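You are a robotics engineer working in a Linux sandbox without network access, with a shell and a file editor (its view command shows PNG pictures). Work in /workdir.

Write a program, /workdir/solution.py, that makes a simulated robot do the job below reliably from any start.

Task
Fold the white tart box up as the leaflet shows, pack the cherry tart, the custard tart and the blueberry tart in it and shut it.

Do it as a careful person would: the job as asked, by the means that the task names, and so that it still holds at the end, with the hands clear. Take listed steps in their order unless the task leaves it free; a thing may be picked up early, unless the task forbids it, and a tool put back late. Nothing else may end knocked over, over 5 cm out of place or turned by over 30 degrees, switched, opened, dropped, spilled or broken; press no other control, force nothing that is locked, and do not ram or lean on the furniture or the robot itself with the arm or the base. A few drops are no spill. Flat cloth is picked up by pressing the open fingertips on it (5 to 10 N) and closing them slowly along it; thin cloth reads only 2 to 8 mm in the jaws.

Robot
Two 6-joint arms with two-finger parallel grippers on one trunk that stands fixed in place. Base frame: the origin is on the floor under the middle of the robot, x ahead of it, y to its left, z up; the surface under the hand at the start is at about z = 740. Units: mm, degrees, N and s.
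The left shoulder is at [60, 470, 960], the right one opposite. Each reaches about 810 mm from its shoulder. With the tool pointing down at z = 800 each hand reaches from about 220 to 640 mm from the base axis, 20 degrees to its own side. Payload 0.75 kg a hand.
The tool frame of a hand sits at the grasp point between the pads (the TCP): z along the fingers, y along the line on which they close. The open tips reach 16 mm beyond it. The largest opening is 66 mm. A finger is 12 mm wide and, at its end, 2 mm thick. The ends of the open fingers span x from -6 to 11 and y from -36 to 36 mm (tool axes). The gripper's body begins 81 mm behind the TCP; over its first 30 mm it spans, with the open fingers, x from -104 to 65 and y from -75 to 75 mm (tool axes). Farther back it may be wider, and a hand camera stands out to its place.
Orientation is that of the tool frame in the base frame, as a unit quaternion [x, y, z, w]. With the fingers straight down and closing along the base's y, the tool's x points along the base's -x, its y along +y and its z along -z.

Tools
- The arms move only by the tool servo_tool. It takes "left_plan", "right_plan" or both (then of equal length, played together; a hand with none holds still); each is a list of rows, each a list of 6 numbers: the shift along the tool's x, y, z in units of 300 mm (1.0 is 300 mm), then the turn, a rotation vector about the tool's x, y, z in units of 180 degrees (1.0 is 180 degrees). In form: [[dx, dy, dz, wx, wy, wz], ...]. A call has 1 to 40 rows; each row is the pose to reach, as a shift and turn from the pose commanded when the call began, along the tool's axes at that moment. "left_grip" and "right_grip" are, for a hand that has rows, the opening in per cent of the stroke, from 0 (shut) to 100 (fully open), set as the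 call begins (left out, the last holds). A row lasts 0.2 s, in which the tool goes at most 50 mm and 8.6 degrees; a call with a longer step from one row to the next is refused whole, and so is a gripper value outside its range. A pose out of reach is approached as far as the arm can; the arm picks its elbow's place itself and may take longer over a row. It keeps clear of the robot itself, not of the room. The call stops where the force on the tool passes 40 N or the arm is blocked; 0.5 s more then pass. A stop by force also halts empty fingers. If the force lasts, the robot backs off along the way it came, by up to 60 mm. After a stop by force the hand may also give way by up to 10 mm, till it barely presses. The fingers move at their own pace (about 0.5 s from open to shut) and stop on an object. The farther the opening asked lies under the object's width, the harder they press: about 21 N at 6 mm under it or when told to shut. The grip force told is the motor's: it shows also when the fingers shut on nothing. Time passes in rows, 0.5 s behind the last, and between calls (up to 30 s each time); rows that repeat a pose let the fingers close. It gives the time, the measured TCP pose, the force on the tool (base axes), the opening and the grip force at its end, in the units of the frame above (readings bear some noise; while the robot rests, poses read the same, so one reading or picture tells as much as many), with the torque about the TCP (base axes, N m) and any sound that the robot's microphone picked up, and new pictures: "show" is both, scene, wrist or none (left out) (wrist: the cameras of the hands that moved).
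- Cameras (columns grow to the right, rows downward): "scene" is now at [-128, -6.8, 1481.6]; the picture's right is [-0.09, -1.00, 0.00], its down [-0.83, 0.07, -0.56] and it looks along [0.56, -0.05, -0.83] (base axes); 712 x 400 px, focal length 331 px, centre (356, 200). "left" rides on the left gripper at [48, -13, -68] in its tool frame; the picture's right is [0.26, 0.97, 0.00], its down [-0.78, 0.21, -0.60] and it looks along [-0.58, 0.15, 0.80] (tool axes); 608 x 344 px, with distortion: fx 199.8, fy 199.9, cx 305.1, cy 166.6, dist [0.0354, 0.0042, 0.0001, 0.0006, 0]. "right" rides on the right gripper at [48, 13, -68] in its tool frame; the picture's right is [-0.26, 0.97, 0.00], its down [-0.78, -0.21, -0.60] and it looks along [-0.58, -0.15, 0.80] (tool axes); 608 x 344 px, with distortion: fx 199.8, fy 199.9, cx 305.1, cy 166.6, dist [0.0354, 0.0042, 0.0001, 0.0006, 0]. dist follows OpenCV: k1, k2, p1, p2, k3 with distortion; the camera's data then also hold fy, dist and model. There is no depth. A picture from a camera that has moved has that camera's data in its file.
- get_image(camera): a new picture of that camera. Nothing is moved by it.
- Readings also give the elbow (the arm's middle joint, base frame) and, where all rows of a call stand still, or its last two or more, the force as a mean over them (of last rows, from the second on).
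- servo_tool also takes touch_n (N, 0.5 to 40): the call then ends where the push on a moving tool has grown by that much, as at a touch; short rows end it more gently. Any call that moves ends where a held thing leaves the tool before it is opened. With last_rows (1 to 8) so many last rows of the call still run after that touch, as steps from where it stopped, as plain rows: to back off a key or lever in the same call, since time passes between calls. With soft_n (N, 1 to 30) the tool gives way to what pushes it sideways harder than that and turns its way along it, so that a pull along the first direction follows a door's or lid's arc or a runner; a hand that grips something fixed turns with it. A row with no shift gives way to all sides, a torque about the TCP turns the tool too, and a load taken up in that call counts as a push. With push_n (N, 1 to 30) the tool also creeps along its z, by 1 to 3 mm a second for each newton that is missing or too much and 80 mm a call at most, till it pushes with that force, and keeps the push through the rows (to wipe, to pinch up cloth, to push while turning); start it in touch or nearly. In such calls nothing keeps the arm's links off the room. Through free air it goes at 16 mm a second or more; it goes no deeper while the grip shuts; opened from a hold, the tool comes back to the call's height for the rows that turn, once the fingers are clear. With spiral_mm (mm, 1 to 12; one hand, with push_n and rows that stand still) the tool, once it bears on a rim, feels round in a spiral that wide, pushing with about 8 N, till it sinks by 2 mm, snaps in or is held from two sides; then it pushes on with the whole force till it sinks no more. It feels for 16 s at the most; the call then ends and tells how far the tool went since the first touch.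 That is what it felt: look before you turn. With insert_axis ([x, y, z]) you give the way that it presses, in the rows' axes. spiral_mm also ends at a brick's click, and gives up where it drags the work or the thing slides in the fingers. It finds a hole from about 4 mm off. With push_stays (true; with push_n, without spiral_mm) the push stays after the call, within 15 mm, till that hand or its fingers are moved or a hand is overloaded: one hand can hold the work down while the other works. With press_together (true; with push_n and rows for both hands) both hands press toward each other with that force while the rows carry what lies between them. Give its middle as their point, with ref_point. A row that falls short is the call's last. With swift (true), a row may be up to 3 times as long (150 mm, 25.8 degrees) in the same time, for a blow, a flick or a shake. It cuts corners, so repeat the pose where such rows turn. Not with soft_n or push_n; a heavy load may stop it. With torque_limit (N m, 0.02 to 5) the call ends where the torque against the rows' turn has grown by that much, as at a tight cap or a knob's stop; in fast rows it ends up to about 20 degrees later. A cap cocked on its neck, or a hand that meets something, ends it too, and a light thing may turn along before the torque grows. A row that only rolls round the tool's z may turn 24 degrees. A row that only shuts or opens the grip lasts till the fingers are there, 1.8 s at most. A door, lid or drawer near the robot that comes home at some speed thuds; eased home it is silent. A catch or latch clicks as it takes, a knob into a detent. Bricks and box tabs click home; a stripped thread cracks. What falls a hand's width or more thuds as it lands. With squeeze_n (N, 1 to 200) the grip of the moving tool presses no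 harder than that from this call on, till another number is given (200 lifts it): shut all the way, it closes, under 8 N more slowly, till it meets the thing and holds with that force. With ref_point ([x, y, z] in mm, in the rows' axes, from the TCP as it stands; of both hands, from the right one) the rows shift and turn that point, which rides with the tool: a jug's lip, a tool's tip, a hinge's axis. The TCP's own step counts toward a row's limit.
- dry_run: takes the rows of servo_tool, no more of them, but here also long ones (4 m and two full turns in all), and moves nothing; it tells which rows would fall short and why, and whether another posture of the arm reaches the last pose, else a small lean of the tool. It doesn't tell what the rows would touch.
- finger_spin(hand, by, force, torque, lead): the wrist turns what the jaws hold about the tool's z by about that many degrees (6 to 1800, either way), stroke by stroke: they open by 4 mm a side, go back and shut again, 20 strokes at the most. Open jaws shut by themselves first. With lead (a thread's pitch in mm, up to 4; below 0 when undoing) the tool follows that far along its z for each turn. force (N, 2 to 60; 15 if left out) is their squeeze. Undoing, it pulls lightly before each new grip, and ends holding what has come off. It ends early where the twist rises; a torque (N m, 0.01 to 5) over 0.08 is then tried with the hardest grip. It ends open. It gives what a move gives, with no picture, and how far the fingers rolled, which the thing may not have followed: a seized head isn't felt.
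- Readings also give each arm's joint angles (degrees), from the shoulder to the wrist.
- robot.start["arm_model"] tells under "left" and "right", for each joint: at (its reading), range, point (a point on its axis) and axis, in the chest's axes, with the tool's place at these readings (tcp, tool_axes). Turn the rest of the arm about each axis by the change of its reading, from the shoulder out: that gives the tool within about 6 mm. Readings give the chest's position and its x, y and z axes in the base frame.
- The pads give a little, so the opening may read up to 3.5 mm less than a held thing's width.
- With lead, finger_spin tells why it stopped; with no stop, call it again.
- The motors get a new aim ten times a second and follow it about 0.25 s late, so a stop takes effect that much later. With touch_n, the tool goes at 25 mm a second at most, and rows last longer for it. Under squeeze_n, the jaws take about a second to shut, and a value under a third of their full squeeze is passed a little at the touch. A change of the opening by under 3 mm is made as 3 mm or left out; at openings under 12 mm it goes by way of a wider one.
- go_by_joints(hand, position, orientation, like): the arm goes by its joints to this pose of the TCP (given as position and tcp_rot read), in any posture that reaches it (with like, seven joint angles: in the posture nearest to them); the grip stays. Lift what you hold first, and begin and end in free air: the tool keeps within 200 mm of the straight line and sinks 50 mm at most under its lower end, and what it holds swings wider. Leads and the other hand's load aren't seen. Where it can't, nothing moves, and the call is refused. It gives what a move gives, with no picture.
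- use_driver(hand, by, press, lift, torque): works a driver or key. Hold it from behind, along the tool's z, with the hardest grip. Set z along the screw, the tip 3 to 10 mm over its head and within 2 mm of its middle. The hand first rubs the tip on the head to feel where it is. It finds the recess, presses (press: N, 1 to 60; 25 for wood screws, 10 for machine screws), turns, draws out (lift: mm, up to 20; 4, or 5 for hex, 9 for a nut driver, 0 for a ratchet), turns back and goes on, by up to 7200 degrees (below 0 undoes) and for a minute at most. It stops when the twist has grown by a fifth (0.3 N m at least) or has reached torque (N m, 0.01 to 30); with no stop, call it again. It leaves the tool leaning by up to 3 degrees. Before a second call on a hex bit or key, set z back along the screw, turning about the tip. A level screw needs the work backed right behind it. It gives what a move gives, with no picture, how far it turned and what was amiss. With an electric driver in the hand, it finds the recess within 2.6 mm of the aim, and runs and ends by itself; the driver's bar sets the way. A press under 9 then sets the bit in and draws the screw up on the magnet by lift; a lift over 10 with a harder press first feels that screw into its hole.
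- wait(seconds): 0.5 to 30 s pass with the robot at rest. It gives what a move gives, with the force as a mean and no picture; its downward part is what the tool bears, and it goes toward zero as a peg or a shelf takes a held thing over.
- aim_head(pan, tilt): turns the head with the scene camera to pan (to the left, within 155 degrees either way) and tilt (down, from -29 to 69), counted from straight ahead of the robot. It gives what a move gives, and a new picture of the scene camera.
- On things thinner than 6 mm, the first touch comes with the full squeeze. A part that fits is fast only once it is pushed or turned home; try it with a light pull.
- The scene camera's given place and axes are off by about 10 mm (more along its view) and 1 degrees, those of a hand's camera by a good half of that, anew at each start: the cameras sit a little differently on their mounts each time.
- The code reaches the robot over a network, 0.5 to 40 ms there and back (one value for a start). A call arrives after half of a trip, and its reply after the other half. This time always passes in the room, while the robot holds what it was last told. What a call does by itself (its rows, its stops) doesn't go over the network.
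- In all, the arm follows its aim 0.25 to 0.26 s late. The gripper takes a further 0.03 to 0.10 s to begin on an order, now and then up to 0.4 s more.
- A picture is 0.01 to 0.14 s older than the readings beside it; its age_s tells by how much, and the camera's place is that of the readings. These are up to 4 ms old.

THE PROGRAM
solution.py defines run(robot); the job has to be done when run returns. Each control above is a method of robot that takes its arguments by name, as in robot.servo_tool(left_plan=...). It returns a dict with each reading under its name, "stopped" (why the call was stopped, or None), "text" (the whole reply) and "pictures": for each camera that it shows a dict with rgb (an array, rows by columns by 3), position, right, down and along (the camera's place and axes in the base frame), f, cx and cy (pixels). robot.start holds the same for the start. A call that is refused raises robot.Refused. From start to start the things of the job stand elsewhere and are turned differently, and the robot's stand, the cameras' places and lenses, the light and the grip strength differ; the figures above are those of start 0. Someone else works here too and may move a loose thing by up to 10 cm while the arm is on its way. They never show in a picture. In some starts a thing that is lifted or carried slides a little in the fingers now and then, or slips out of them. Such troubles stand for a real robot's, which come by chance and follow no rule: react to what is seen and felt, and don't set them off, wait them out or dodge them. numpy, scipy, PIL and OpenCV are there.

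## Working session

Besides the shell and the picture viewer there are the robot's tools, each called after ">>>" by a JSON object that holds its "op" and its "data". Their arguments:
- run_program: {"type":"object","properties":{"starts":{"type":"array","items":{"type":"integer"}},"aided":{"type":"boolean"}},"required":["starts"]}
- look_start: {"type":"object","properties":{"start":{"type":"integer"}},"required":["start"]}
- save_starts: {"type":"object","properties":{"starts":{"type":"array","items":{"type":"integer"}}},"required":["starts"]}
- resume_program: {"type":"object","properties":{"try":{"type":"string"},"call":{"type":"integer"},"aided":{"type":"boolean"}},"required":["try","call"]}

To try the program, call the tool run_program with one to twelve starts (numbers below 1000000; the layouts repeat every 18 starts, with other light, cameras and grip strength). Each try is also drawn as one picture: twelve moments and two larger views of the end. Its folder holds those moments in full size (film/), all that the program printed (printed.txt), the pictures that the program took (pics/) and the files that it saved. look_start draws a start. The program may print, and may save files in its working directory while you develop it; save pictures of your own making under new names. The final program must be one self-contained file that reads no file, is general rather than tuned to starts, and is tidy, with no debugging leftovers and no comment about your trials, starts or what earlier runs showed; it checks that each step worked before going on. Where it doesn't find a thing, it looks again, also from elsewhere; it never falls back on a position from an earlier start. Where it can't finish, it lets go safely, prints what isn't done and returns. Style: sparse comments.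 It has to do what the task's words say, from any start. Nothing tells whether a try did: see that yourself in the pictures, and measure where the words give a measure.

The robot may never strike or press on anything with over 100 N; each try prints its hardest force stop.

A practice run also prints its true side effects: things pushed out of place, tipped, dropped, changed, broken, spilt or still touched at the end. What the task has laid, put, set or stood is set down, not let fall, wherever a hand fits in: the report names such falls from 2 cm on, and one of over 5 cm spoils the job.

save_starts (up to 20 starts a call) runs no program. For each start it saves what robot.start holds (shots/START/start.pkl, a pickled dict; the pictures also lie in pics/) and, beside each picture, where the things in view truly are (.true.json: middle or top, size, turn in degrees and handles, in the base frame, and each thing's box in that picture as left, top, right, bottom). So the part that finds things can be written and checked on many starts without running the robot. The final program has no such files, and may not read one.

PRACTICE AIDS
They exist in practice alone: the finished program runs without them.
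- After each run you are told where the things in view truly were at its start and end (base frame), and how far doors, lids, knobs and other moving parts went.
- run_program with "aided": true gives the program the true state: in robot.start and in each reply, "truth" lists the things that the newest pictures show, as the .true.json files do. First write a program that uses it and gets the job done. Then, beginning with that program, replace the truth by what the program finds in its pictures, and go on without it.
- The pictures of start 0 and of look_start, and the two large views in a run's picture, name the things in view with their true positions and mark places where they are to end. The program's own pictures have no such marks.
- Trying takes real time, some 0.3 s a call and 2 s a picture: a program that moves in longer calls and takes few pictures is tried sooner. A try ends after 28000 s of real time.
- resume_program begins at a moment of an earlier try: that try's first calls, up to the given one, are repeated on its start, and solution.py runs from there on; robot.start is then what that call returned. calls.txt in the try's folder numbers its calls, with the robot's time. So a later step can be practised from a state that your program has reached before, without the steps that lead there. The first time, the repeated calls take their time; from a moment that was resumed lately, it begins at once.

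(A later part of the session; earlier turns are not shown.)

```bash
cd /workdir; sed -n 330,660p src/e_job.py; cat src/dev.py src/x1.py src/s.py; cat work/mk.sh
```

```text
            ground = min(ground, outer)
            if outer > ground + .3 and inner > before - .25:
                break
        stance.settle_on(arm.pose, arm.width)
        self.roll_to(hand, stance, level, width - 4, 2, grip=reach - 10, squeeze_n=squeeze, hold=2)
        for roll in (level + .8, angle * .35, angle * .7, angle):
            if arm.width > reach - 6:
                self.roll_to(hand, stance, roll, arm.width - (roll > 5) * 2, 4)
        self.wait(3)
        self.drop_edge(hand, stance)

    def fold_over(self, hand, name, angle, seconds):
        """Fold a raised panel: one fingertip pins the card behind the crease, the other closes on the panel and
        stands it up, and the hand rolls over with it."""
        arm, reach = self.arm[hand], length_of(name)
        last, edge = min(angle - 93, 48), reach * cos(self.box.angle[name])
        inset = min(max(12 * (angle < 130), (reach * sin(angle - 90 - last) + CARD) / cos(last)), OPEN - 6 - edge)
        stance = need(self.stance(hand, name, inset, [(0, OPEN), (last / 2, 30), (last, 12)]))
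        self.stand(hand, stance, -1, OPEN, 16)
        stance.settle_on(arm.pose, arm.width)
        roll, stuck = -1.5, False
        for _ in range(14):
            if arm.width < inset * cos(roll) + 17:
                break
            if stuck and roll >= last:
                return self.drop_edge(hand, stance)
            roll, aim = min(roll + 17 * stuck, last), arm.width - 7
            self.roll_to(hand, stance, roll, aim + 3 * stuck, 2, grip=aim, squeeze_n=12)
            stuck = arm.width > aim + 3.5 and arm.grip_force > 7
        self.roll_to(hand, stance, last, arm.width)
        if arm.width > 24:
            self.roll_to(hand, stance, last, arm.width / 2 + 4, grip=arm.width / 2 + 4)
        if angle < 130:
            self.roll_to(hand, stance, last, inset * cos(last), grip=inset * cos(last), hold=3)
        else:
            self.roll_to(hand, stance, last, 3 + inset / 5, grip=0, squeeze_n=200 if 'side' in name else 14, hold=3)
        if seconds:
            self.wait(seconds)
        self.roll_to(hand, stance, last, arm.width, press=9)
        for roll, width in ((last, arm.width + 9), (last / 2, inset + 14), (0, inset + 22)):
            self.roll_to(hand, stance, roll, width, press=9, grip=width)
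        self.go(hand, stance.pose(0, width, 10), press=0, rows=2)
        self.go(hand, stance.pose(0, width + 16, 24), stance.pose(0, width + 16, 80), grip=width + 16)
        self.box.angle.update({ear: -36. for ear in CREASES if PANELS[ear][0] == name})

    def crease(self, name, angle, seconds, enough):
        """Fold a flat panel so far that it stays up."""
        def action(attempt):
            self.bring(lambda: [self.lifting_stance('left', name)[0][1]])
            if self.box.angle[name] < 20:
                self.lift_edge('left', name, 11 + min(attempt, 3) if self.box.angle[name] < 4 else 7.5)
            else:
                self.fold_over('left', name, angle, seconds)

        guesses = [span(name, 0, 108)] + [span(ear, -52, 0) for ear in CREASES if PANELS[ear][0] == name]
        self.see_to('fold the ' + name, lambda: self.box.angle[name] > enough, action, guesses, 9)

    def raise_inner(self):
        """Make the inner wall stand off the table, so that a finger gets under it."""
        def action(attempt):
            self.bring(lambda: [self.lifting_stance('right', 'top')[0][1]])
            self.lift_edge('right', 'top', 11 + min(attempt, 3) if raised() < 4 else 7.5)

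        raised = lambda: sum(self.box.angle[name] for name in FRONT_LOCKED)
        self.clear_hands()
        self.see_to('raise the inner wall', lambda: raised() > 14, action, [span('inner', 0, 40)], 7)
        self.clear_hands()

    def holding(self, hand, x, slant, z=CARD):
        return place(ry(SIGN[hand] * slant) @ DOWN @ rz(180 * (hand == 'left')), [x, 0, z + 2])

    def hold_rooms(self, hand, x, slant, z=CARD):
        T = self.box.base @ self.holding(hand, x, slant, z)
        yield 2 * (self.room.support(tf(T, TIP)) - 18)
        yield self.ease(hand, [shift(0, 0, 60) @ T, T], 0, CREASES)

    def hold(self, hand, x, slant, z=CARD, width=0):
        """Pin the box to the table with the fingertips, the hand leaning away along it."""
        if not self.arm[hand].press:
            self.retreat(OTHER[hand])
            T = self.approach(hand, self.holding(hand, x, slant, z), grip=width)
            self.go(hand, shift(0, 0, 5) @ T)
            self.settle(hand, 1.5)
            self.go(hand, T, press=15, rows=4)

    def ear_held(self, name, grasp, angle):
        box, side = self.box, PANELS[name][0]
        upright = box.crease(side) @ pose(rx(90)) @ inv(PANELS[side][1]) @ PANELS[name][1]
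        return blend(box.crease(name), upright, min(1, abs(angle - box.angle[name]) / 30)) @ pose(rx(angle)) @ grasp

    def ear_grasp(self, hand, name):
        up = np.sign(self.box.crease(name)[2, 0])
        grasps = [place(rz(-up * slant) @ ry(-90 * up) @ rz(spin), [up * 11, 40 - slant / 8, 0])
                  for slant in (10, 20, 0, 30, -10, -20) for spin in (90, -90)]

        def room(grasp):
            poses = [self.ear_held(name, grasp, a) for a in np.linspace(self.box.angle[name], 150, 7)]
            return self.ease(hand, [shift(0, 0, 55) @ poses[0]] + poses, 20, (name, PANELS[name][0]))

        return best(grasps, room)

    def twist_ear(self, hand, name):
        """Take an ear by its faces and twist it round its upright crease."""
        grasp = need(self.ear_grasp(hand, name))
        held = lambda *angles: [self.ear_held(name, grasp, a) for a in angles]
        self.approach(hand, inv(self.box.base) @ held(self.box.angle[name])[0], 90, grip=36)
        now = self.box.angle[name]
        self.go(hand, *held(now), step=15)
        self.settle(hand, 1.5)
        self.go(hand, *held(now), grip=0, squeeze_n=18, hold=4, free=False)
        self.go(hand, *held(*np.linspace(now, 150, 20)[1:]), free=False)
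        self.wait(4)
        self.go(hand, *held(*np.linspace(150, 88, 8)[1:]), free=False)
        self.go(hand, *held(88), grip=24, hold=2, free=False)
        self.rise(hand, 90)

    def fold_ears(self, end):
        hand, holder, bench = ('right', (-50, 30), FRONT_BENCH) if end == 'front' else ('left', (86, 30, 55), BENCH)
        ears = ['far %s ear' % end, 'near %s ear' % end]

        def rooms():
            yield from self.hold_rooms(OTHER[hand], *holder)
            yield from (self.ear_grasp(hand, ear)[1] + 6 for ear in ears if self.box.angle[ear] < 78)

        def action(ear):
            self.bring(rooms, bench)
            self.hold(OTHER[hand], *holder, width=50 * (end == 'back'))
            self.twist_ear(hand, ear)

        for ear in ears:
            self.see_to('fold the ' + ear, lambda: self.box.angle[ear] > 78, lambda _: action(ear), [span(ear, -52, 108)])
        self.clear_hands()

    def at_front(self, turn, finger, x, z, slant, width=0):
        """The right hand with its jaws along the box; finger 1 is the one ahead, -1 the one behind."""
        return self.box.base @ place(ry(slant) @ DOWN @ rz(turn), [x, 0, z], fingertip(-finger * np.sign(turn), width))

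    def curling_turn(self):
        return best((90, -90), lambda turn: self.ease('right', [
            self.at_front(turn, 1, 215, 4, 45), self.at_front(turn, -1, 91, 41, 0, 40),
            self.at_front(turn, -1, 91, 2, 0, 30)], 30, CREASES))

    def curl_front(self):
        """Curl the front wall up and the inner wall over and down, and press its tabs home."""
        hand, turn, clicks = 'right', need(self.curling_turn()), self.clicks
        lead, trail = partial(self.at_front, turn, 1), partial(self.at_front, turn, -1)
        if self.box.angle['front'] < 15:
            self.go(hand, self.approach(hand, inv(self.box.base) @ lead(216, 3.5, 45), grip=0), step=15)
            self.settle(hand)
            self.go(hand, lead(191, 3.5, 45), step=6, free=False)
            self.go(hand, lead(187, 17, 45), lead(182, 30, 45), lead(171, 47, 45), step=6, free=False)
        else:
            self.go(hand, self.approach(hand, inv(self.box.base) @ lead(185, 47, 45), 130, grip=0), step=15)
        self.go(hand, lead(150, 65, 45), lead(120, 75, 45), lead(108, 75, 45), step=6, free=False)
        self.go(hand, lead(108, 75, 45, 28), grip=28, rows=2, free=False)
        for x, z in ((86, 72), (76, 70), (70, 64), (67, 56), (78, 56), (78, 50)):
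            self.go(hand, lead(x, z, 45, 28), step=5, free=False)
        self.go(hand, trail(95, 33, 22, 38), grip=38, turn=4, free=False)
        for x, z, width in ((94, 25, 42), (93, 15, 35), (92, 8, 30), (92, 2, 30), (92, 3, 23), (92, 3, 16), (92, 4, 10)):
            self.go(hand, trail(x, z, 0, width), grip=width, turn=4, rows=3, free=False)
        self.go(hand, trail(91, 5, 0, 9), grip=0, rows=3, hold=3, free=False)
        for force in (8, 14, 20, 26):
            if self.clicks == clicks:
                self.go(hand, trail(91, 2, 0, 9), press=force, rows=3, hold=2)
        self.go(hand, trail(91, 5, 0, 9), press=0, rows=3, free=False)
        self.go(hand, trail(95, 6, 0, 20), grip=20, rows=3, free=False)
        self.go(hand, trail(95, 90, 0, 20), free=False)
        self.box.angle.update(FRONT_LOCKED)

    def lock_front(self):
        def rooms():
            yield self.room.support(tf(self.box.base, [92, 0, 0])) - 33
            yield from self.hold_rooms('left', -50, 30)
            yield self.curling_turn()[1]

        def action(_):
            if self.box.angle['front'] < 15 and self.box.angle['inner'] < 12:
                self.raise_inner()
            self.bring(rooms)
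            self.hold('left', -50, 30)
            self.curl_front()

        self.see_to('lock the front wall', lambda: self.box.angle['inner'] > 85, action, [FRONT_STATES])
        self.clear_hands()


# ---------------------------------------------------------------- the lid

class Job(Folder):
    def wing_held(self, side, lean, slip, angle):
        """The left hand on a wing while the lid is swung up about the back wall's crease."""
        hinge = self.box.crease('back')
        turn = lambda a: hinge @ pose(rx(a)) @ inv(hinge) @ self.box.base
        wing = Box(np.eye(4), {**self.box.angle, 'back': 0}).frames()['far wing' if side > 0 else 'near wing']
        p = tf(turn(angle), tf(wing, [-204, 104 * side, CARD / 2]))
        return place(turn(angle - slip * angle / 55)[:3, :3] @ ry(-lean) @ DOWN @ rz(180), p)

    def wing_grasp(self):
        return best([(side, lean, slip) for lean, slip in ((35, 0), (35, 12), (25, 20)) for side in (1, -1)],
                    lambda way: self.ease('left', [self.wing_held(*way, a) for a in (0, 18, 36, 55)], 30, CREASES))

    def lift_lid(self):
        hand, way = 'left', need(self.wing_grasp())
        held = lambda *angles: [self.wing_held(*way, a) for a in angles]
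        now = self.box.angle['back']
        self.go(hand, self.approach(hand, inv(self.box.base) @ held(now)[0], grip=30), step=15)
        self.settle(hand, 1.5)
        self.go(hand, *held(now), grip=0, squeeze_n=14, hold=3)
        self.go(hand, *held(*np.linspace(now, 55, 13)[1:]), free=False)
        self.wait(3)
        self.go(hand, *held(*np.linspace(55, 27, 6)[1:]), free=False)
        self.go(hand, *held(27), grip=26, hold=2, free=False)
        self.go(hand, self.arm[hand].goal @ shift(0, 0, -50))
        self.rise(hand, 150)

    def behind(self, x, z, tilt, width=OPEN):
        """The left hand from behind the box, its jaws one above the other and the upper fingertip at x, z."""
        return self.box.base @ place(ry(-tilt) @ DOWN @ rz(-90), [x, 0, z], fingertip(-1, width))

    def under_lid(self, radius, angle, tilt, width=OPEN):
        """The same with the fingertip under the lid, which is in line with the back wall."""
        x, z = -89 - radius * cos(angle) - 3 * sin(angle), 1.5 + radius * sin(angle) - 3 * cos(angle)
        return self.behind(x, z, tilt, width)

    def raise_back(self):
        hand, under, now = 'left', self.under_lid, self.box.angle['back']
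        self.go(hand, self.approach(hand, inv(self.box.base) @ under(255, now - 5, 60, 0), 150 + 2 * now, grip=0))
        self.settle(hand, 2)
        self.go(hand, under(203, now - 5, 60, 0), under(203, max(now, 30), 60, 0), under(203, 45, 65, 0), step=12)
        self.go(hand, under(195, 60, 70), grip=OPEN, step=12)
        self.go(hand, under(100, 66, 70), step=12)
        self.go(hand, under(92, 80, 70), under(92, 95, 70), step=6)
        self.wait(4)
        self.go(hand, *[under(100, a, 72) for a in (80, 65, 55)], under(135, 42, 75), step=10)
        self.go(hand, under(150, 36, 75), self.behind(-300, 110, 75), step=12)
        self.box.angle['back'] = 42.

    def lid_rooms(self):
        yield from self.hold_rooms('right', 80, 45, 60)
        yield self.ease('left', [self.under_lid(255, 13, 60, 0), self.under_lid(195, 60, 70), self.behind(-300, 110, 75),
                                 self.under_lid(92, 95, 70)], OPEN, CREASES)
        if self.box.angle['back'] < 14:
            yield self.wing_grasp()[1]

    def open_lid(self):
        def action(_):
            self.bring(self.lid_rooms)
            self.hold('right', 30, 15)
            self.lift_lid() if self.box.angle['back'] < 14 else self.raise_back()

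        self.clear_hands()
        self.see_to('raise the back wall', lambda: self.box.angle['back'] > 35, action, [span('back', 0, 56)], 6)
        self.clear_hands()

    def at_flap(self, turn, elevation, fold):
        """The right hand astride the flap's crease, one fingertip on the lid and one on the flap, and its opening."""
        lid = lambda u, v: (-89 + u * cos(elevation) - v * sin(elevation), 54.5 + u * sin(elevation) + v * cos(elevation))
        x, z = lid(168.4 + 32 * cos(fold) + 1.5 * sin(fold), 1.5 * cos(fold) - 32 * sin(fold))
        back, up = np.subtract(lid(143, 1.5), (x, z)) * [-1, 1]
        width = np.hypot(back, up)
        return self.at_front(turn, -1, x, z, max(25, deg(np.arctan2(up, back))), width), width

    def tucking_turn(self):
        return best((90, -90), lambda turn: self.ease('right', [self.at_flap(turn, *state)[0] for state in
                                                                ((42, 60), (20, 112), (12, 108))], 50, CREASES))

    def close_lid(self):
        """The left hand tips the lid over and backs the box; the right one tucks the flap in and presses the lid home."""
        under, turn = partial(self.under_lid, width=54), need(self.tucking_turn())
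        self.hold('right', 83, 45, 57, 40)
        self.go('left', self.approach('left', inv(self.box.base) @ self.behind(-300, 110, 75), 200, grip=54))
        self.go('left', under(150, 36, 75), under(135, 42, 75), under(100, 55, 72), under(92, 70, 70), under(92, 90, 70), step=8)
        self.go('left', *[self.behind(-92 + 54 * cos(t), 44 + 54 * sin(t), t, 54) for t in (70, 60, 50, 40)], step=3)
        self.box.angle.update(back=90., lid=58.)
        self.peek('tipped')
        self.go('right', shift(0, 0, 4) @ self.arm['right'].goal, press=0, rows=2)
        self.go('right', self.arm['right'].goal @ shift(0, 0, -30), shift(0, 0, -25) @ self.arm['right'].goal @ shift(0, 0, -90))
        self.rise('right', 190)
        self.look(span('lid', 40, 76))
        self.swing('right', self.at_flap(turn, 42, 60)[0], grip=60)
        self.settle('right', 1.5)
        for state in ((30, 62), (25, 80), (22, 97), (21, 112), (17, 112), (12.5, 108)):
            T, width = self.at_flap(turn, *state)
            self.go('right', T, grip=width, step=5, turn=4, rows=3, free=False)
            self.peek('e%d f%d' % state)
        on_lid = lambda z: self.at_front(turn, 1, 52, z, 22, 56)
        self.go('right', on_lid(87), grip=56, turn=4, rows=4, free=False)
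        self.peek('released')
        self.go('right', on_lid(62), step=4, free=False)
        self.peek('down')
        self.go('right', on_lid(56), press=10, at=fingertip(-np.sign(turn), 56), rows=4)
        self.wait(10)
        self.peek('pressed')
        self.go('left', self.arm['left'].goal @ shift(0, 0, -60), step=10)
        self.peek('left off')
        self.go('right', on_lid(62), press=0, rows=3)
        self.rise('right', 110)
        self.box.angle.update(back=89., lid=92., flap=85.)

    def shut(self):
        self.close_lid()
        self.clear_hands()
        self.look(span('lid', 40, 96))

    def do(self):
        for hand in SIGN:
            self.anchor(hand)
        for hand in SIGN:
            self.park(hand)
        self.find_blank()
        self.survey(8)
        self.find_tarts()
        self.crease('far side', 154, 5, 84)
        self.bring(lambda: (self.lifting_stance(*work)[0][1] for work in (('right', 'top'), ('left', 'near side'))))
        self.survey(6)
        self.crease('near side', 154, 5, 84)
        self.raise_inner()
        self.fold_ears('front')
        self.lock_front()
        self.fold_ears('back')
        for wing in ('far wing', 'near wing'):
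            self.crease(wing, 154, 5, 88)
        self.crease('flap', 120, 0, 50)
        self.open_lid()
        for kind in TARTS:
            self.see_to('pack the %s tart' % kind, lambda: self.packed(kind), lambda _: self.pack(kind), tries=6)
        self.shut()


# ======== development hooks
import pickle, time
np.set_printoptions(precision=1, suppress=True, linewidth=220)
CAL8={'left':[0.92,1.39,-0.8,-3.39,0.55,-0.51, 0,-0.07,-0.03,0.22,0.05,0.32, -2.41,0.33,0.6,-0.31,0.16,0.21],
      'right':[-1.31,1.1,-1.33,2.53,1.46,-1.46, 0,-0.06,0.19,-0.44,0.33,0.22, -3.43,4.5,3.38,0.02,-0.72,-0.36]}
TRUE={'front':'front wall','top':'wall top','inner':'inner wall','back':'back wall','lid':'lid','flap':'lid flap'}
for n_,t_ in (('near','left'),('far','right')):
    TRUE.update({n_+' side':t_+' side',n_+' wing':t_+' lid wing',n_+' front ear':t_+' front ear',n_+' back ear':t_+' back ear'})
def short(n): return ''.join(w[0] for w in n.split()) if ' ' in n else n[:3]
def true_box(things,box):
    th={t['name']:t for t in things}; src=[];dst=[]
    for n,t in TRUE.items():
        t=th.get('white tart box '+t)
        if t: box.angle[n]=t['now']
    if box.angle['top']>60 and box.angle['front']==0: box.angle['front']=90.
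    b0=box.base; box.base=np.eye(4); F=box.frames(); box.base=b0
    for n in ('front','back','near side','far side','top','inner','lid','flap'):
        t=th.get('white tart box '+TRUE[n])
        if t and PANELS[n][0]=='base':
            src.append(tf(F[n],PANELS[n][1][:3,3])[:2]); dst.append(t['pivot'][:2])
    if 'white tart box' in th: src.append([0,0]); dst.append(th['white tart box']['centre'][:2])
    if len(src)>1:
        s=np.array(src,float)@[1,1j]; d=np.array(dst,float)@[1,1j]; a=np.angle(((d-d.mean())*np.conj(s-s.mean())).sum()); c=d.mean()-s.mean()*np.exp(1j*a)
        box.base=flat_pose(c.real,c.imag,deg(a))
    return th
def say(box): return '(%.1f %.1f %.1f) '%(*box.base[:2,3],yaw_of(box.base))+' '.join('%s=%.0f'%(short(n),a) for n,a in box.angle.items() if abs(a)>.6)
class Spy:
    """wraps the robot: logs all replies"""
    def __init__(s,robot): s.r=robot; s.start=robot.start; s.log=[dict(robot.start)]; s.Refused=robot.Refused; s.job=None
    def __getattr__(s,name):
        def call(**kw):
            r=getattr(s.r,name)(**kw); e=dict(r); e['call']=name; s.log.append(e)
            if s.job: e['cal']={h:a.cal.copy() for h,a in s.job.arm.items()}; e['goal']={h:a.goal for h,a in s.job.arm.items()}
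            n=[l[:170] for l in r.get('text','').split('\n') if not l.startswith(('stops so','clock','left_','right_','chest','head','left joints','right joints','scene','left cam','right cam'))]
            if n and name!='get_image' or r.get('stopped') or r.get('sound'): print('  NOTE',len(s.log)-1,*[l.split('; the comm')[0].split('(the read')[0] for l in n])
            return r
        return call
    def save(s): pickle.dump(s.log,open('log.pkl','wb'))

import base64, zlib
STATE=None
class Dev(Job):
    mend=True; depth=0
    def n(s): return len(s.robot.log)-1
    def truth(s,things=None):
        b=Box(s.box.base,s.last if hasattr(s,'last') else ()); th=true_box(things or s.robot.get_image(camera='scene')['truth'],b); s.last=dict(b.angle); return b,th
    def sight(s,name):
        n=len(s.calibration.sights); super().sight(name); s.robot.log[-1]['tag']='sight'
        if len(s.calibration.sights)==n: print('  sight rejected',name,s.n())
    def view(s,name,slack=None):
        v=super().view(name,slack); e=s.robot.log[-1]; e['camera']=v.camera
        if s.box: e['box']=(s.box.base,dict(s.box.angle))
        if name=='scene': s.scene_i=s.n()
        return v
    def follow(s,start,views,guesses):
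        r=super().follow(start,views,guesses); s.share=r[0]; s.robot.log[s.scene_i]['guesses']=guesses; return r
    def look(s,*g):
        v=super().look(*g); e=s.robot.log[s.scene_i]; e['tag']='look'; e['views']=len(v)
        if not e.get('truth'):
            if g: print('#',s.scene_i,say(s.box))
            return v
        b,th=s.truth(e['truth']); D=inv(b.base)@s.box.base; d=np.r_[s.box.base[:2,3]-b.base[:2,3],yaw_of(D)]; e['true']=(b.base,dict(b.angle))
        bad={n:s.box.angle[n] for n in CREASES if abs(s.box.angle[n]-b.angle[n])>4 and 'white tart box '+TRUE[n] in th}
        jump=not hasattr(s,'d0') or abs(d-s.d0).max()>1.5; s.d0=d
        if g or bad or jump or s.share<.55: print('#',s.scene_i,'(%.0f %.0f %.0f)'%(*b.base[:2,3],yaw_of(b.base)),*['%s=%.0f'%(short(n),b.angle[n]) for n in CREASES if any(n in x[0] for x in g)],'err',d,'sh%.2f'%s.share,*['SAW %s=%.0f/%.0f'%(short(n),a,b.angle[n]) for n,a in bad.items()])
        if s.mend: s.box.angle.update({n:b.angle[n] for n,a in bad.items() if abs(a-b.angle[n])>8})
        return v
    def peek(s,tag):
        if not s.robot.start.get('truth'): return
        b,th=s.truth(); s.robot.log[-1]['tag']=tag; D=inv(s.box.base)@b.base; R=b.base[:3,:3].T
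        print('   ',s.n(),tag,'d(%.0f %.0f %.1f)'%(*D[:2,3],yaw_of(D)),*['%s=%.0f'%(short(n),a) for n,a in b.angle.items() if abs(a-s.box.angle[n])>1.5],*['%s F%s m%s w%.0f/%.0f'%(h[0],(R@a.force).round(),(R@s.miss(h)).round(),a.width,a.grip_force) for h,a in s.arm.items() if not s.parked(h)])
    def find_tarts(s):
        super().find_tarts(); e=s.robot.log[s.scene_i]
        if e.get('truth'):
            T={t['name']:t for t in e['truth']}; d={k[:2]:(c-T[k+' tart']['centre'][:2]).round() for k,c in s.tarts.items() if k+' tart' in T}
            if max(norm(x) for x in d.values())>5: print('  tarts off',s.n(),d)
    def carry(s,kind,hand,pick,put):
        print('  carry',s.n(),kind,hand,tf(pick,PAD)[:2].round(),'->',tf(put,PAD)[:2].round(),'slants',[round(deg(np.arccos(-T[2,2]))) for T in (pick,put)]); super().carry(kind,hand,pick,put)
    def set_down(s,hand,kind,T):
        if not 40<s.arm[hand].width<48: print('    w',s.arm[hand].width)
        super().set_down(hand,kind,T)
    def slide(s,r): print('  slide',s.n(),'to (%.0f %.0f %.0f)'%(*r[-1][:2,3],yaw_of(r[-1]))); super().slide(r)
    def drag(s,r): print('  drag',s.n(),'to (%.0f %.0f %.0f)'%(*r[-1][:2,3],yaw_of(r[-1]))); super().drag(r)
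    def survey(s,n):
        if s.box.angle['near side']>3 or (n==8 and STATE): return
        super().survey(n); s.mark('survey')
    def find_blank(s):
        if not STATE: super().find_blank()
    def anchor(s,h):
        if not STATE: super().anchor(h)
    def bring(s,*a):
        if not (STATE and not s.depth): super().bring(*a)
    def see_to(s,what,done,*a,**k):
        if done(): return
        s.mark(what); s.depth+=1
        try: super().see_to(what,done,*a,**k)
        finally: s.depth-=1
    def shut(s): s.mark('shut'); s.depth+=1; super().shut()
    def mark(s,what):
        n=s.n()+(STATE[1] if STATE else 0); print('==',n,what,'t%.0f'%(time.time()-s.t0))
        c=s.calibration
        s.marks[n]=zlib.compress(pickle.dumps(dict(arm={h:dict(a.__dict__) for h,a in s.arm.items()},cal=(c.head,c.mounts,c.places,c.sights),box=(s.box.base,dict(s.box.angle)),
            room=(s.room.outline,np.float16(s.room.edge),np.float16(s.room.obstacle)),tarts=dict(s.tarts))))
    def restore(s,blob):
        d=pickle.loads(zlib.decompress(base64.b64decode(blob))); c=s.calibration
        for h in SIGN: s.arm[h].__dict__.update(d['arm'][h])
        c.head,c.mounts,c.places,c.sights=d['cal']; s.box=Box(*d['box']); s.tarts=d['tarts']; s.last=dict(s.box.angle)
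        s.room.outline=d['room'][0]; s.room.edge,s.room.obstacle=map(np.float32,d['room'][1:])
def run(robot):
    r=Spy(robot)
    if STATE: Calibration.__init__=lambda s,arms,start: setattr(s,'arms',arms)
    if 'left_position' not in r.start: Arm.read0,Arm.read=Arm.read,lambda s,x: s.read0(x) if 'left_position' in x else None
    j=Dev(r); r.job=j; j.t0=time.time(); j.marks={}
    if STATE: j.restore(STATE[0])
    try: script(j)
    except Failed as e: print('FAILED',e)
    finally: r.save(); pickle.dump(j.marks,open('marks.pkl','wb')); print('calls',j.n(),'real',round(time.time()-j.t0))
def script(s): s.do()
cd /workdir; cat src/a_base.py src/b_box.py src/c_see.py src/d_plan.py src/e_job.py src/dev.py src/x1.py src/s.py > solution.py
if [ -n "$1" ]; then python3 -c "
import pickle,base64
print('STATE=(%r,$2)'%base64.b64encode(pickle.load(open('runs/$1/marks.pkl','rb'))[$2]))" >> solution.py; fi
python3 -m py_compile solution.py
```

```bash
cd /workdir; cut -c1-230 runs/060_start8/printed.txt
```

```text
  sight rejected left 15
# 28 (397 5 -94) err [ 7.5  0.8 -0.1] sh0.95
  sight rejected right 44
# 49 (397 5 -94) err [0.5 4.7 0.2] sh0.95
# 52 (397 5 -94) err [-2.9  2.1 -0.2] sh0.95
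== 52 survey t90
== 53 fold the far side t90
  drag 54 to (374 7 -94)
# 94 (375 10 -93) fs=28 ffe=0 fbe=0 err [-2.6  2.   0.2] sh0.94
# 118 (375 10 -93) fs=85 ffe=-9 fbe=-9 err [-2.5  2.4  0.2] sh0.86 SAW ffe=-4/-9
  slide 122 to (435 0 -76)
  sight rejected right 158
== 172 survey t329
== 172 fold the near side t329
  NOTE 188 stopped in row 4 (left hand): the force on the tool passed its limit at 40 N 
fold the near side: the left hand was stopped (stopped in row 4 (left hand): the force on the tool passed its limit at 40 N (the readings are from after the stop); the commanded pose is now the measured one)
# 192 (447 -5 -77) ns=0 nfe=0 nbe=0 err [-3.3  1.9  0.1] sh0.95
# 222 (448 -5 -78) ns=47 nfe=0 nbe=0 err [-3.1  2.1  0.1] sh0.89
# 248 (448 -4 -78) ns=90 nfe=-29 nbe=-26 err [-3.8  1.9 -0. ] sh0.85
== 251 raise the inner wall t479
  NOTE 270 stopped in row 2 (right hand): the held thing left the tool
# 277 (447 0 -78) inn=19 err [-4.   1.9 -0. ] sh0.84
== 280 fold the far front ear t538
  slide 281 to (395 -30 -82)
# 322 (401 -32 -83) ffe=87 err [-3.6  1.8 -0. ] sh0.86
== 323 fold the near front ear t642
# 337 (401 -32 -82) nfe=86 err [-3.3  1.9 -0.2] sh0.86
== 344 lock the front wall t722
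  carry 344 custard right [ 484. -294.] -> [ 515. -280.] slants [8, 8]
  NOTE 395 stopped in row 4 (right hand): the held thing left the tool
  NOTE 402 stopped in row 4 (right hand): the held thing left the tool
  NOTE 409 heard: click, click
# 413 (397 -28 -83) fro=90 top=80 inn=99 err [-4.   1.4 -0.3] sh0.83 SAW ffe=83/90
== 420 fold the far back ear t896
  slide 421 to (435 -15 -76)
# 433 (438 -16 -76) err [-3.7  2.2  0. ] sh0.89 SAW ffe=82/90
# 439 (438 -16 -76) err [-4.  2. -0.] sh0.88 SAW ffe=81/90
# 460 (439 -16 -76) fbe=88 err [-3.5  2.5 -0. ] sh0.87 SAW fbe=81/88
== 461 fold the near back ear t1007
# 464 (439 -16 -76) err [-3.9  2.4 -0.1] sh0.76 SAW top=84/80 SAW fbe=81/88
# 476 (439 -14 -76) nbe=86 err [-3.8  1.7 -0.1] sh0.77 SAW top=84/80 SAW fbe=81/88
== 483 fold the far wing t1097
# 486 (438 -15 -76) err [-3.3  2.4 -0.2] sh0.74 SAW fbe=81/88
  NOTE 499 stopped in row 3 (left hand): the held thing left the tool
# 510 (437 -15 -77) fw=20 err [-3.   2.5 -0. ] sh0.74 SAW fbe=82/88
# 514 (437 -15 -77) err [-3.   2.9  0.1] sh0.80 SAW fbe=82/88
# 534 (428 -16 -76) fw=43 err [-3.3  2.4  0.1] sh0.77 SAW fbe=82/88
# 538 (428 -16 -76) err [-3.3  2.6  0.1] sh0.82 SAW top=76/80 SAW fbe=83/88
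# 556 (428 -16 -76) fw=93 err [-3.5  2.5 -0.2] sh0.81 SAW fbe=83/88
== 557 fold the near wing t1262
  slide 560 to (435 -15 -82)
# 563 (428 -16 -76) err [-3.5  2.2 -0.1] sh0.85 SAW fbe=83/88
# 576 (436 -17 -82) err [-3.3  1.9 -0.1] sh0.85 SAW fbe=83/88
# 580 (436 -17 -82) err [-3.6  2.1 -0.1] sh0.90 SAW fbe=83/88
# 600 (436 -17 -82) nw=29 err [-3.2  2.3 -0.3] sh0.89 SAW fbe=83/88
# 604 (436 -17 -82) err [-3.4  2.2 -0.3] sh0.89 SAW fbe=83/88
# 626 (433 -17 -83) nw=91 err [-4.3  1.7 -0.1] sh0.81 SAW fbe=83/87
== 627 fold the flap t1407
# 630 (433 -17 -83) err [-3.   1.5  0.1] sh0.88 SAW fbe=83/87
  NOTE 647 stopped in row 2 (left hand): the held thing left the tool
# 655 (434 -25 -82) fla=38 err [-3.5  2.1  0.2] sh0.87
# 680 (434 -26 -82) fla=62 err [-3.6  2.1 -0.1] sh0.88
== 683 raise the back wall t1501
# 686 (434 -26 -82) err [-4.4  2.2 -0.1] sh0.88 SAW fbe=83/87
# 692 (434 -26 -82) err [-3.8  1.9 -0.2] sh0.80 SAW fbe=83/87
# 705 (434 -25 -82) bac=17 err [-3.2  2.3  0.1] sh0.80 SAW fbe=83/88
# 709 (434 -25 -82) err [-4.1  2.6  0.1] sh0.67 SAW fbe=83/88
# 719 (434 -25 -82) bac=38 err [-4.5  2.3 -0.4] sh0.71
== 726 pack the cherry tart t1636
  carry 727 cherry right [ 274. -250.] -> [399.  12.] slants [8, 8]
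== 750 pack the custard tart t1678
  carry 751 custard right [ 512. -278.] -> [406. -59.] slants [8, 8]
== 771 pack the blueberry tart t1723
  carry 772 blueberry right [ 586. -262.] -> [456. -21.] slants [8, 8]
== 795 shut t1763
    812 tipped d(3 4 0.1) fro=90 top=80 lid=56 nfe=90 nbe=90 fw=93 fbe=90 l F[-2.  1. -0.] m[-5.  6. -0.] w54/0 r F[ 2. -3. 17.] m[-1.  2. -0.] w40/0
# 816 (432 -29 -83) lid=54 err [-3.9  1.9  0.3] sh0.64 SAW fbe=85/90
    821 e30 f62 d(3 3 -0.3) top=80 lid=59 fla=64 nfe=90 nbe=90 fw=93 ffe=90 fbe=90 l F[ 0.  0. -0.] m[-1.  1.  2.] w54/0 r F[ 1. -1.  0.] m[-1. -1.  0.] w50/0
    823 e25 f80 d(1 4 0.2) top=80 lid=65 fla=76 nfe=90 nbe=90 fw=93 ffe=90 fbe=90 l F[ 0. -0. -1.] m[-1.  1.  2.] w54/0 r F[ 2. -1. -0.] m[ 1.  1. -0.] w46/0
    825 e22 f97 d(-0 5 0.4) top=80 lid=71 fla=83 nfe=90 nbe=90 fw=93 ffe=90 fbe=90 l F[ 1.  0. -0.] m[-1.  1.  2.] w54/0 r F[-0.  2.  0.] m[3. 2. 0.] w40/0
    827 e21 f112 d(-0 5 0.2) top=80 lid=72 fla=94 nfe=90 nbe=90 fw=93 ffe=90 fbe=90 l F[-2.  0.  0.] m[-1.  1.  2.] w54/0 r F[1. 1. 0.] m[5. 4. 0.] w36/1
    829 e17 f112 d(-0 5 0.2) top=80 lid=75 fla=95 nfe=90 nbe=90 fw=93 ffe=90 fbe=90 l F[ 0. -0. -1.] m[-1.  1.  2.] w54/0 r F[ 1. -1.  0.] m[4. 3. 0.] w36/1
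    831 e12 f108 d(-0 5 0.2) top=80 lid=79 fla=94 nfe=90 nbe=90 fw=93 ffe=90 fbe=90 l F[-1.  1. -0.] m[-1.  2.  2.] w54/0 r F[ 0. -0. -1.] m[3. 4. 1.] w36/0
    833 released d(6 4 -1.3) top=80 lid=77 nfe=90 nbe=90 fw=93 ffe=90 fbe=90 l F[ 0.  1. -1.] m[-1.  1.  2.] w54/0 r F[ 0. -0. -0.] m[ 1. -1.  0.] w56/0
    835 down d(5 4 -1.1) top=80 lid=84 fla=55 nfe=90 nbe=90 fw=93 ffe=90 fbe=90 l F[-0.  1.  1.] m[-1.  1.  2.] w54/0 r F[ 1. -2.  4.] m[-1.  1.  6.] w56/0
    838 pressed d(3 5 -1.0) top=81 bac=91 lid=84 fla=54 nfe=90 nbe=90 fw=93 ffe=90 fbe=90 l F[-0.  0. -0.] m[-1.  1.  3.] w54/0 r F[ 4. -5. 19.] m[-2.  4. 10.] w57/2
    840 left off d(3 5 -1.0) top=81 bac=91 lid=84 fla=54 nfe=90 nbe=90 fw=93 ffe=90 fbe=90 l F[-1. -1. -1.] m[-1. -1. -1.] w54/0 r F[ 4. -4. 20.] m[-2.  4. 10.] w57/2
# 847 (434 -30 -84) lid=50 err [-3.7  1.6 -0.2] sh0.71 SAW bac=89/49 SAW lid=90/50 SAW fla=85/53
calls 847 real 1913
```

```bash
cd /workdir; cut -c1-230 runs/060_start2/printed.txt
```

```text
# 29 (395 27 -72) err [9.4 7.9 0.5] sh0.79
# 50 (395 27 -72) err [2.3 3.  0.3] sh0.90
# 53 (395 27 -72) err [-1.1 -0.5 -0. ] sh0.89
== 53 survey t100
== 54 fold the far side t101
# 78 (393 27 -71) fs=4 ffe=-0 fbe=0 err [-0.7 -0.5 -0.2] sh0.92
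# 104 (390 26 -71) fs=29 ffe=-0 fbe=0 err [-0.8 -0.8 -0.2] sh0.90 SAW fbe=-6/0
# 108 (390 26 -71) err [-0.4 -0.6 -0.2] sh0.93 SAW fbe=-6/0
# 131 (389 26 -71) fs=83 ffe=1 fbe=1 err [-1.  -0.5 -0.3] sh0.92
# 155 (387 27 -71) fs=93 ffe=-35 fbe=-35 err [-0.6 -0.2 -0.2] sh0.72
== 195 survey t369
== 195 fold the near side t369
# 221 (389 29 -72) ns=31 nfe=0 nbe=0 err [-0.3 -0.7 -0.1] sh0.91
  slide 225 to (435 0 -76)
  carry 243 custard right [ 444. -247.] -> [ 365. -310.] slants [8, 8]
# 288 (436 -2 -76) ns=85 nfe=-8 nbe=-7 err [-0.7  0.  -0.3] sh0.85
== 291 raise the inner wall t557
# 316 (435 1 -76) inn=18 err [-1.1 -0.  -0.1] sh0.82
== 320 fold the far front ear t617
  slide 321 to (395 -30 -82)
# 355 (397 -29 -82) ffe=86 err [-0.2 -0.5 -0.1] sh0.86
== 356 fold the near front ear t717
# 368 (397 -30 -82) nfe=87 err [-0.6 -0.4  0. ] sh0.83
== 375 lock the front wall t794
  NOTE 405 stopped in row 5 (right hand): the held thing left the tool
  NOTE 413 heard: click, click
# 417 (398 -29 -82) fro=90 top=80 inn=99 err [-1.  -1.  -0.2] sh0.84 SAW ffe=86/90
== 424 fold the far back ear t929
# 448 (399 -28 -83) fbe=87 err [-0.9 -0.3 -0.2] sh0.88
== 449 fold the near back ear t1011
# 452 (399 -28 -83) err [-1.5  0.  -0.3] sh0.83 SAW ffe=85/90
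# 464 (400 -28 -83) nbe=87 err [-0.8  0.4 -0.2] sh0.82
== 471 fold the far wing t1098
# 496 (391 -28 -83) fw=28 err [-0.7  0.5 -0. ] sh0.73 SAW ffe=85/90
# 500 (391 -28 -83) err [-0.6  0.4  0. ] sh0.78 SAW top=75/80
# 523 (391 -28 -83) fw=92 err [-0.7  0.1 -0.1] sh0.75 SAW ffe=84/90
== 524 fold the near wing t1220
  slide 527 to (435 -15 -82)
# 530 (391 -28 -83) err [-0.8  0.  -0.1] sh0.85 SAW top=76/80 SAW ffe=84/90
# 537 (435 -17 -82) err [-1.1 -0.1 -0.1] sh0.86 SAW top=76/80 SAW nfe=85/90 SAW ffe=84/90
# 541 (435 -17 -82) err [-1.5 -0.2 -0.2] sh0.89 SAW top=76/80 SAW nfe=85/90
  NOTE 554 stopped in row 4 (left hand): the held thing left the tool
# 565 (434 -16 -82) nw=20 err [-1.8 -0.3 -0.3] sh0.92 SAW top=76/80
# 569 (434 -16 -82) err [-1.8 -0.4 -0.3] sh0.91 SAW top=76/80
# 596 (439 -14 -83) nw=50 err [-1.5 -0.3 -0.4] sh0.87 SAW top=76/80
# 621 (438 -14 -84) nw=93 err [-1.7 -0.8 -0. ] sh0.77 SAW nw=98/93
== 622 fold the flap t1411
# 625 (438 -14 -83) err [-1.6 -0.5 -0. ] sh0.89 SAW nw=98/93
# 650 (439 -19 -83) fla=31 err [-1.6  0.2 -0. ] sh0.86 SAW nw=98/93
# 654 (439 -19 -83) err [-1.5  0.2 -0.1] sh0.86 SAW nw=97/93
# 675 (439 -19 -83) fla=61 err [-1.8  0.1 -0.1] sh0.87
== 678 raise the back wall t1507
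# 690 (439 -19 -83) err [-1.3 -0.3 -0. ] sh0.63 SAW nw=98/93
# 703 (440 -19 -84) bac=16 err [-0.7 -0.1  0.4] sh0.65 SAW nw=99/88
# 718 (440 -19 -84) bac=38 err [-1.6  0.5 -0.2] sh0.80 SAW fbe=83/87
== 725 pack the cherry tart t1644
  carry 726 cherry right [ 567. -280.] -> [408.  17.] slants [16, 16]
  NOTE 736 stopped in row 5 (right hand): the held thing left the tool
pack the cherry tart: the right hand was stopped (stopped in row 5 (right hand): the held thing left the tool; the commanded pose is now the measured one)
  carry 740 cherry right [ 570. -255.] -> [408.  16.] slants [16, 16]
== 762 pack the custard tart t1711
  carry 763 custard right [ 363. -312.] -> [415. -54.] slants [8, 8]
solution.py:778: RuntimeWarning: invalid value encountered in divide
  _, green, blue = colour / colour.sum()
== 786 pack the blueberry tart t1753
  carry 787 blueberry right [ 316. -269.] -> [466. -16.] slants [16, 16]
  NOTE 798 stopped in row 2 (right hand): the held thing left the tool
pack the blueberry tart: the right hand was stopped (stopped in row 2 (right hand): the held thing left the tool; the commanded pose is now the measured one)
# 801 (440 -20 -84) err [-1.6  0.3 -0.2] sh0.89 SAW nfe=80/90
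  tarts off 802 {'ch': array([2., 1.]), 'cu': array([ 2., -1.]), 'bl': array([ -4., -20.])}
  carry 802 blueberry right [ 308. -326.] -> [466. -16.] slants [16, 16]
pack the blueberry tart: the blueberry tart is not in the fingers
  NOTE 813 heard: thud
  carry 815 blueberry right [ 314. -284.] -> [466. -16.] slants [16, 16]
== 836 shut t1834
# 848 (440 -20 -84) err [-1.6  1.2 -0.1] sh0.74 SAW top=76/81 SAW fbe=81/87
    853 tipped d(1 1 0.2) fro=90 top=82 lid=54 nbe=90 fw=92 ffe=90 fbe=90 l F[-1.  2.  1.] m[-5.  9. -1.] w54/1 r F[ 1. -2. 18.] m[-2.  1.  0.] w40/0
# 857 (439 -21 -84) lid=54 err [-1.2 -0.2  0.3] sh0.60 SAW top=76/82 SAW fbe=82/90
    863 e30 f62 d(1 0 0.0) top=82 lid=59 nbe=90 fw=92 ffe=90 fbe=90 l F[ 0. -1.  0.] m[-1.  3.  0.] w54/0 r F[-0. -1. -1.] m[0. 0. 1.] w51/0
    865 e25 f80 d(0 1 0.0) top=82 lid=66 fla=75 nbe=90 fw=92 ffe=90 fbe=90 l F[-0. -1.  0.] m[-1.  3.  1.] w54/0 r F[ 1. -1. -0.] m[1. 1. 1.] w46/0
    867 e22 f97 d(-3 1 0.2) top=82 bac=88 lid=71 fla=84 nbe=90 fw=92 ffe=90 fbe=90 l F[ 0.  0. -0.] m[-1.  3.  1.] w54/0 r F[1. 0. 0.] m[1. 2. 1.] w41/0
    869 e21 f112 d(-3 1 0.2) top=82 bac=87 lid=72 fla=94 nbe=90 fw=92 ffe=90 fbe=90 l F[-3. -1.  0.] m[-1.  3.  1.] w54/0 r F[ 1. -0.  1.] m[3. 3. 2.] w35/0
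    871 e17 f112 d(-3 1 0.2) top=82 bac=87 lid=76 fla=95 nbe=90 fw=92 ffe=90 fbe=90 l F[-1. -1.  0.] m[-1.  3.  0.] w54/0 r F[ 2. -2.  2.] m[3. 1. 1.] w35/0
    873 e12 f108 d(-3 1 0.2) top=82 bac=87 lid=80 fla=93 nbe=90 fw=92 ffe=90 fbe=90 l F[-1.  0.  0.] m[-1.  3.  0.] w54/0 r F[1. 1. 0.] m[2. 2. 1.] w35/0
    875 released d(-4 2 0.7) top=82 bac=87 lid=80 fla=44 nbe=90 fw=92 ffe=90 fbe=90 l F[-2. -0.  1.] m[-1.  4.  0.] w54/0 r F[-1.  2. -0.] m[2. 4. 2.] w57/0
    877 down d(-6 4 0.4) top=82 bac=87 lid=89 fla=31 nbe=90 fw=92 ffe=90 fbe=90 l F[-2.  0. -0.] m[-3.  6. -0.] w54/1 r F[2. 1. 1.] m[5. 5. 1.] w58/6
    880 pressed d(-7 6 0.8) top=82 bac=87 lid=90 fla=27 nbe=90 fw=92 ffe=90 fbe=90 l F[-2.  0.  0.] m[-4.  7. -0.] w54/1 r F[ 5. -3. 16.] m[4. 8. 6.] w58/6
    882 left off d(-7 6 0.8) top=82 bac=87 lid=90 fla=27 nbe=90 fw=92 ffe=90 fbe=90 l F[ 1.  1. -1.] m[-1.  1. -3.] w54/0 r F[ 5. -3. 16.] m[4. 8. 6.] w58/5
# 889 (439 -9 -84) lid=54 err [-1.2 -0.6 -0.1] sh0.62 SAW top=76/82 SAW bac=89/50 SAW lid=89/54 SAW fla=85/45
calls 889 real 1991
```

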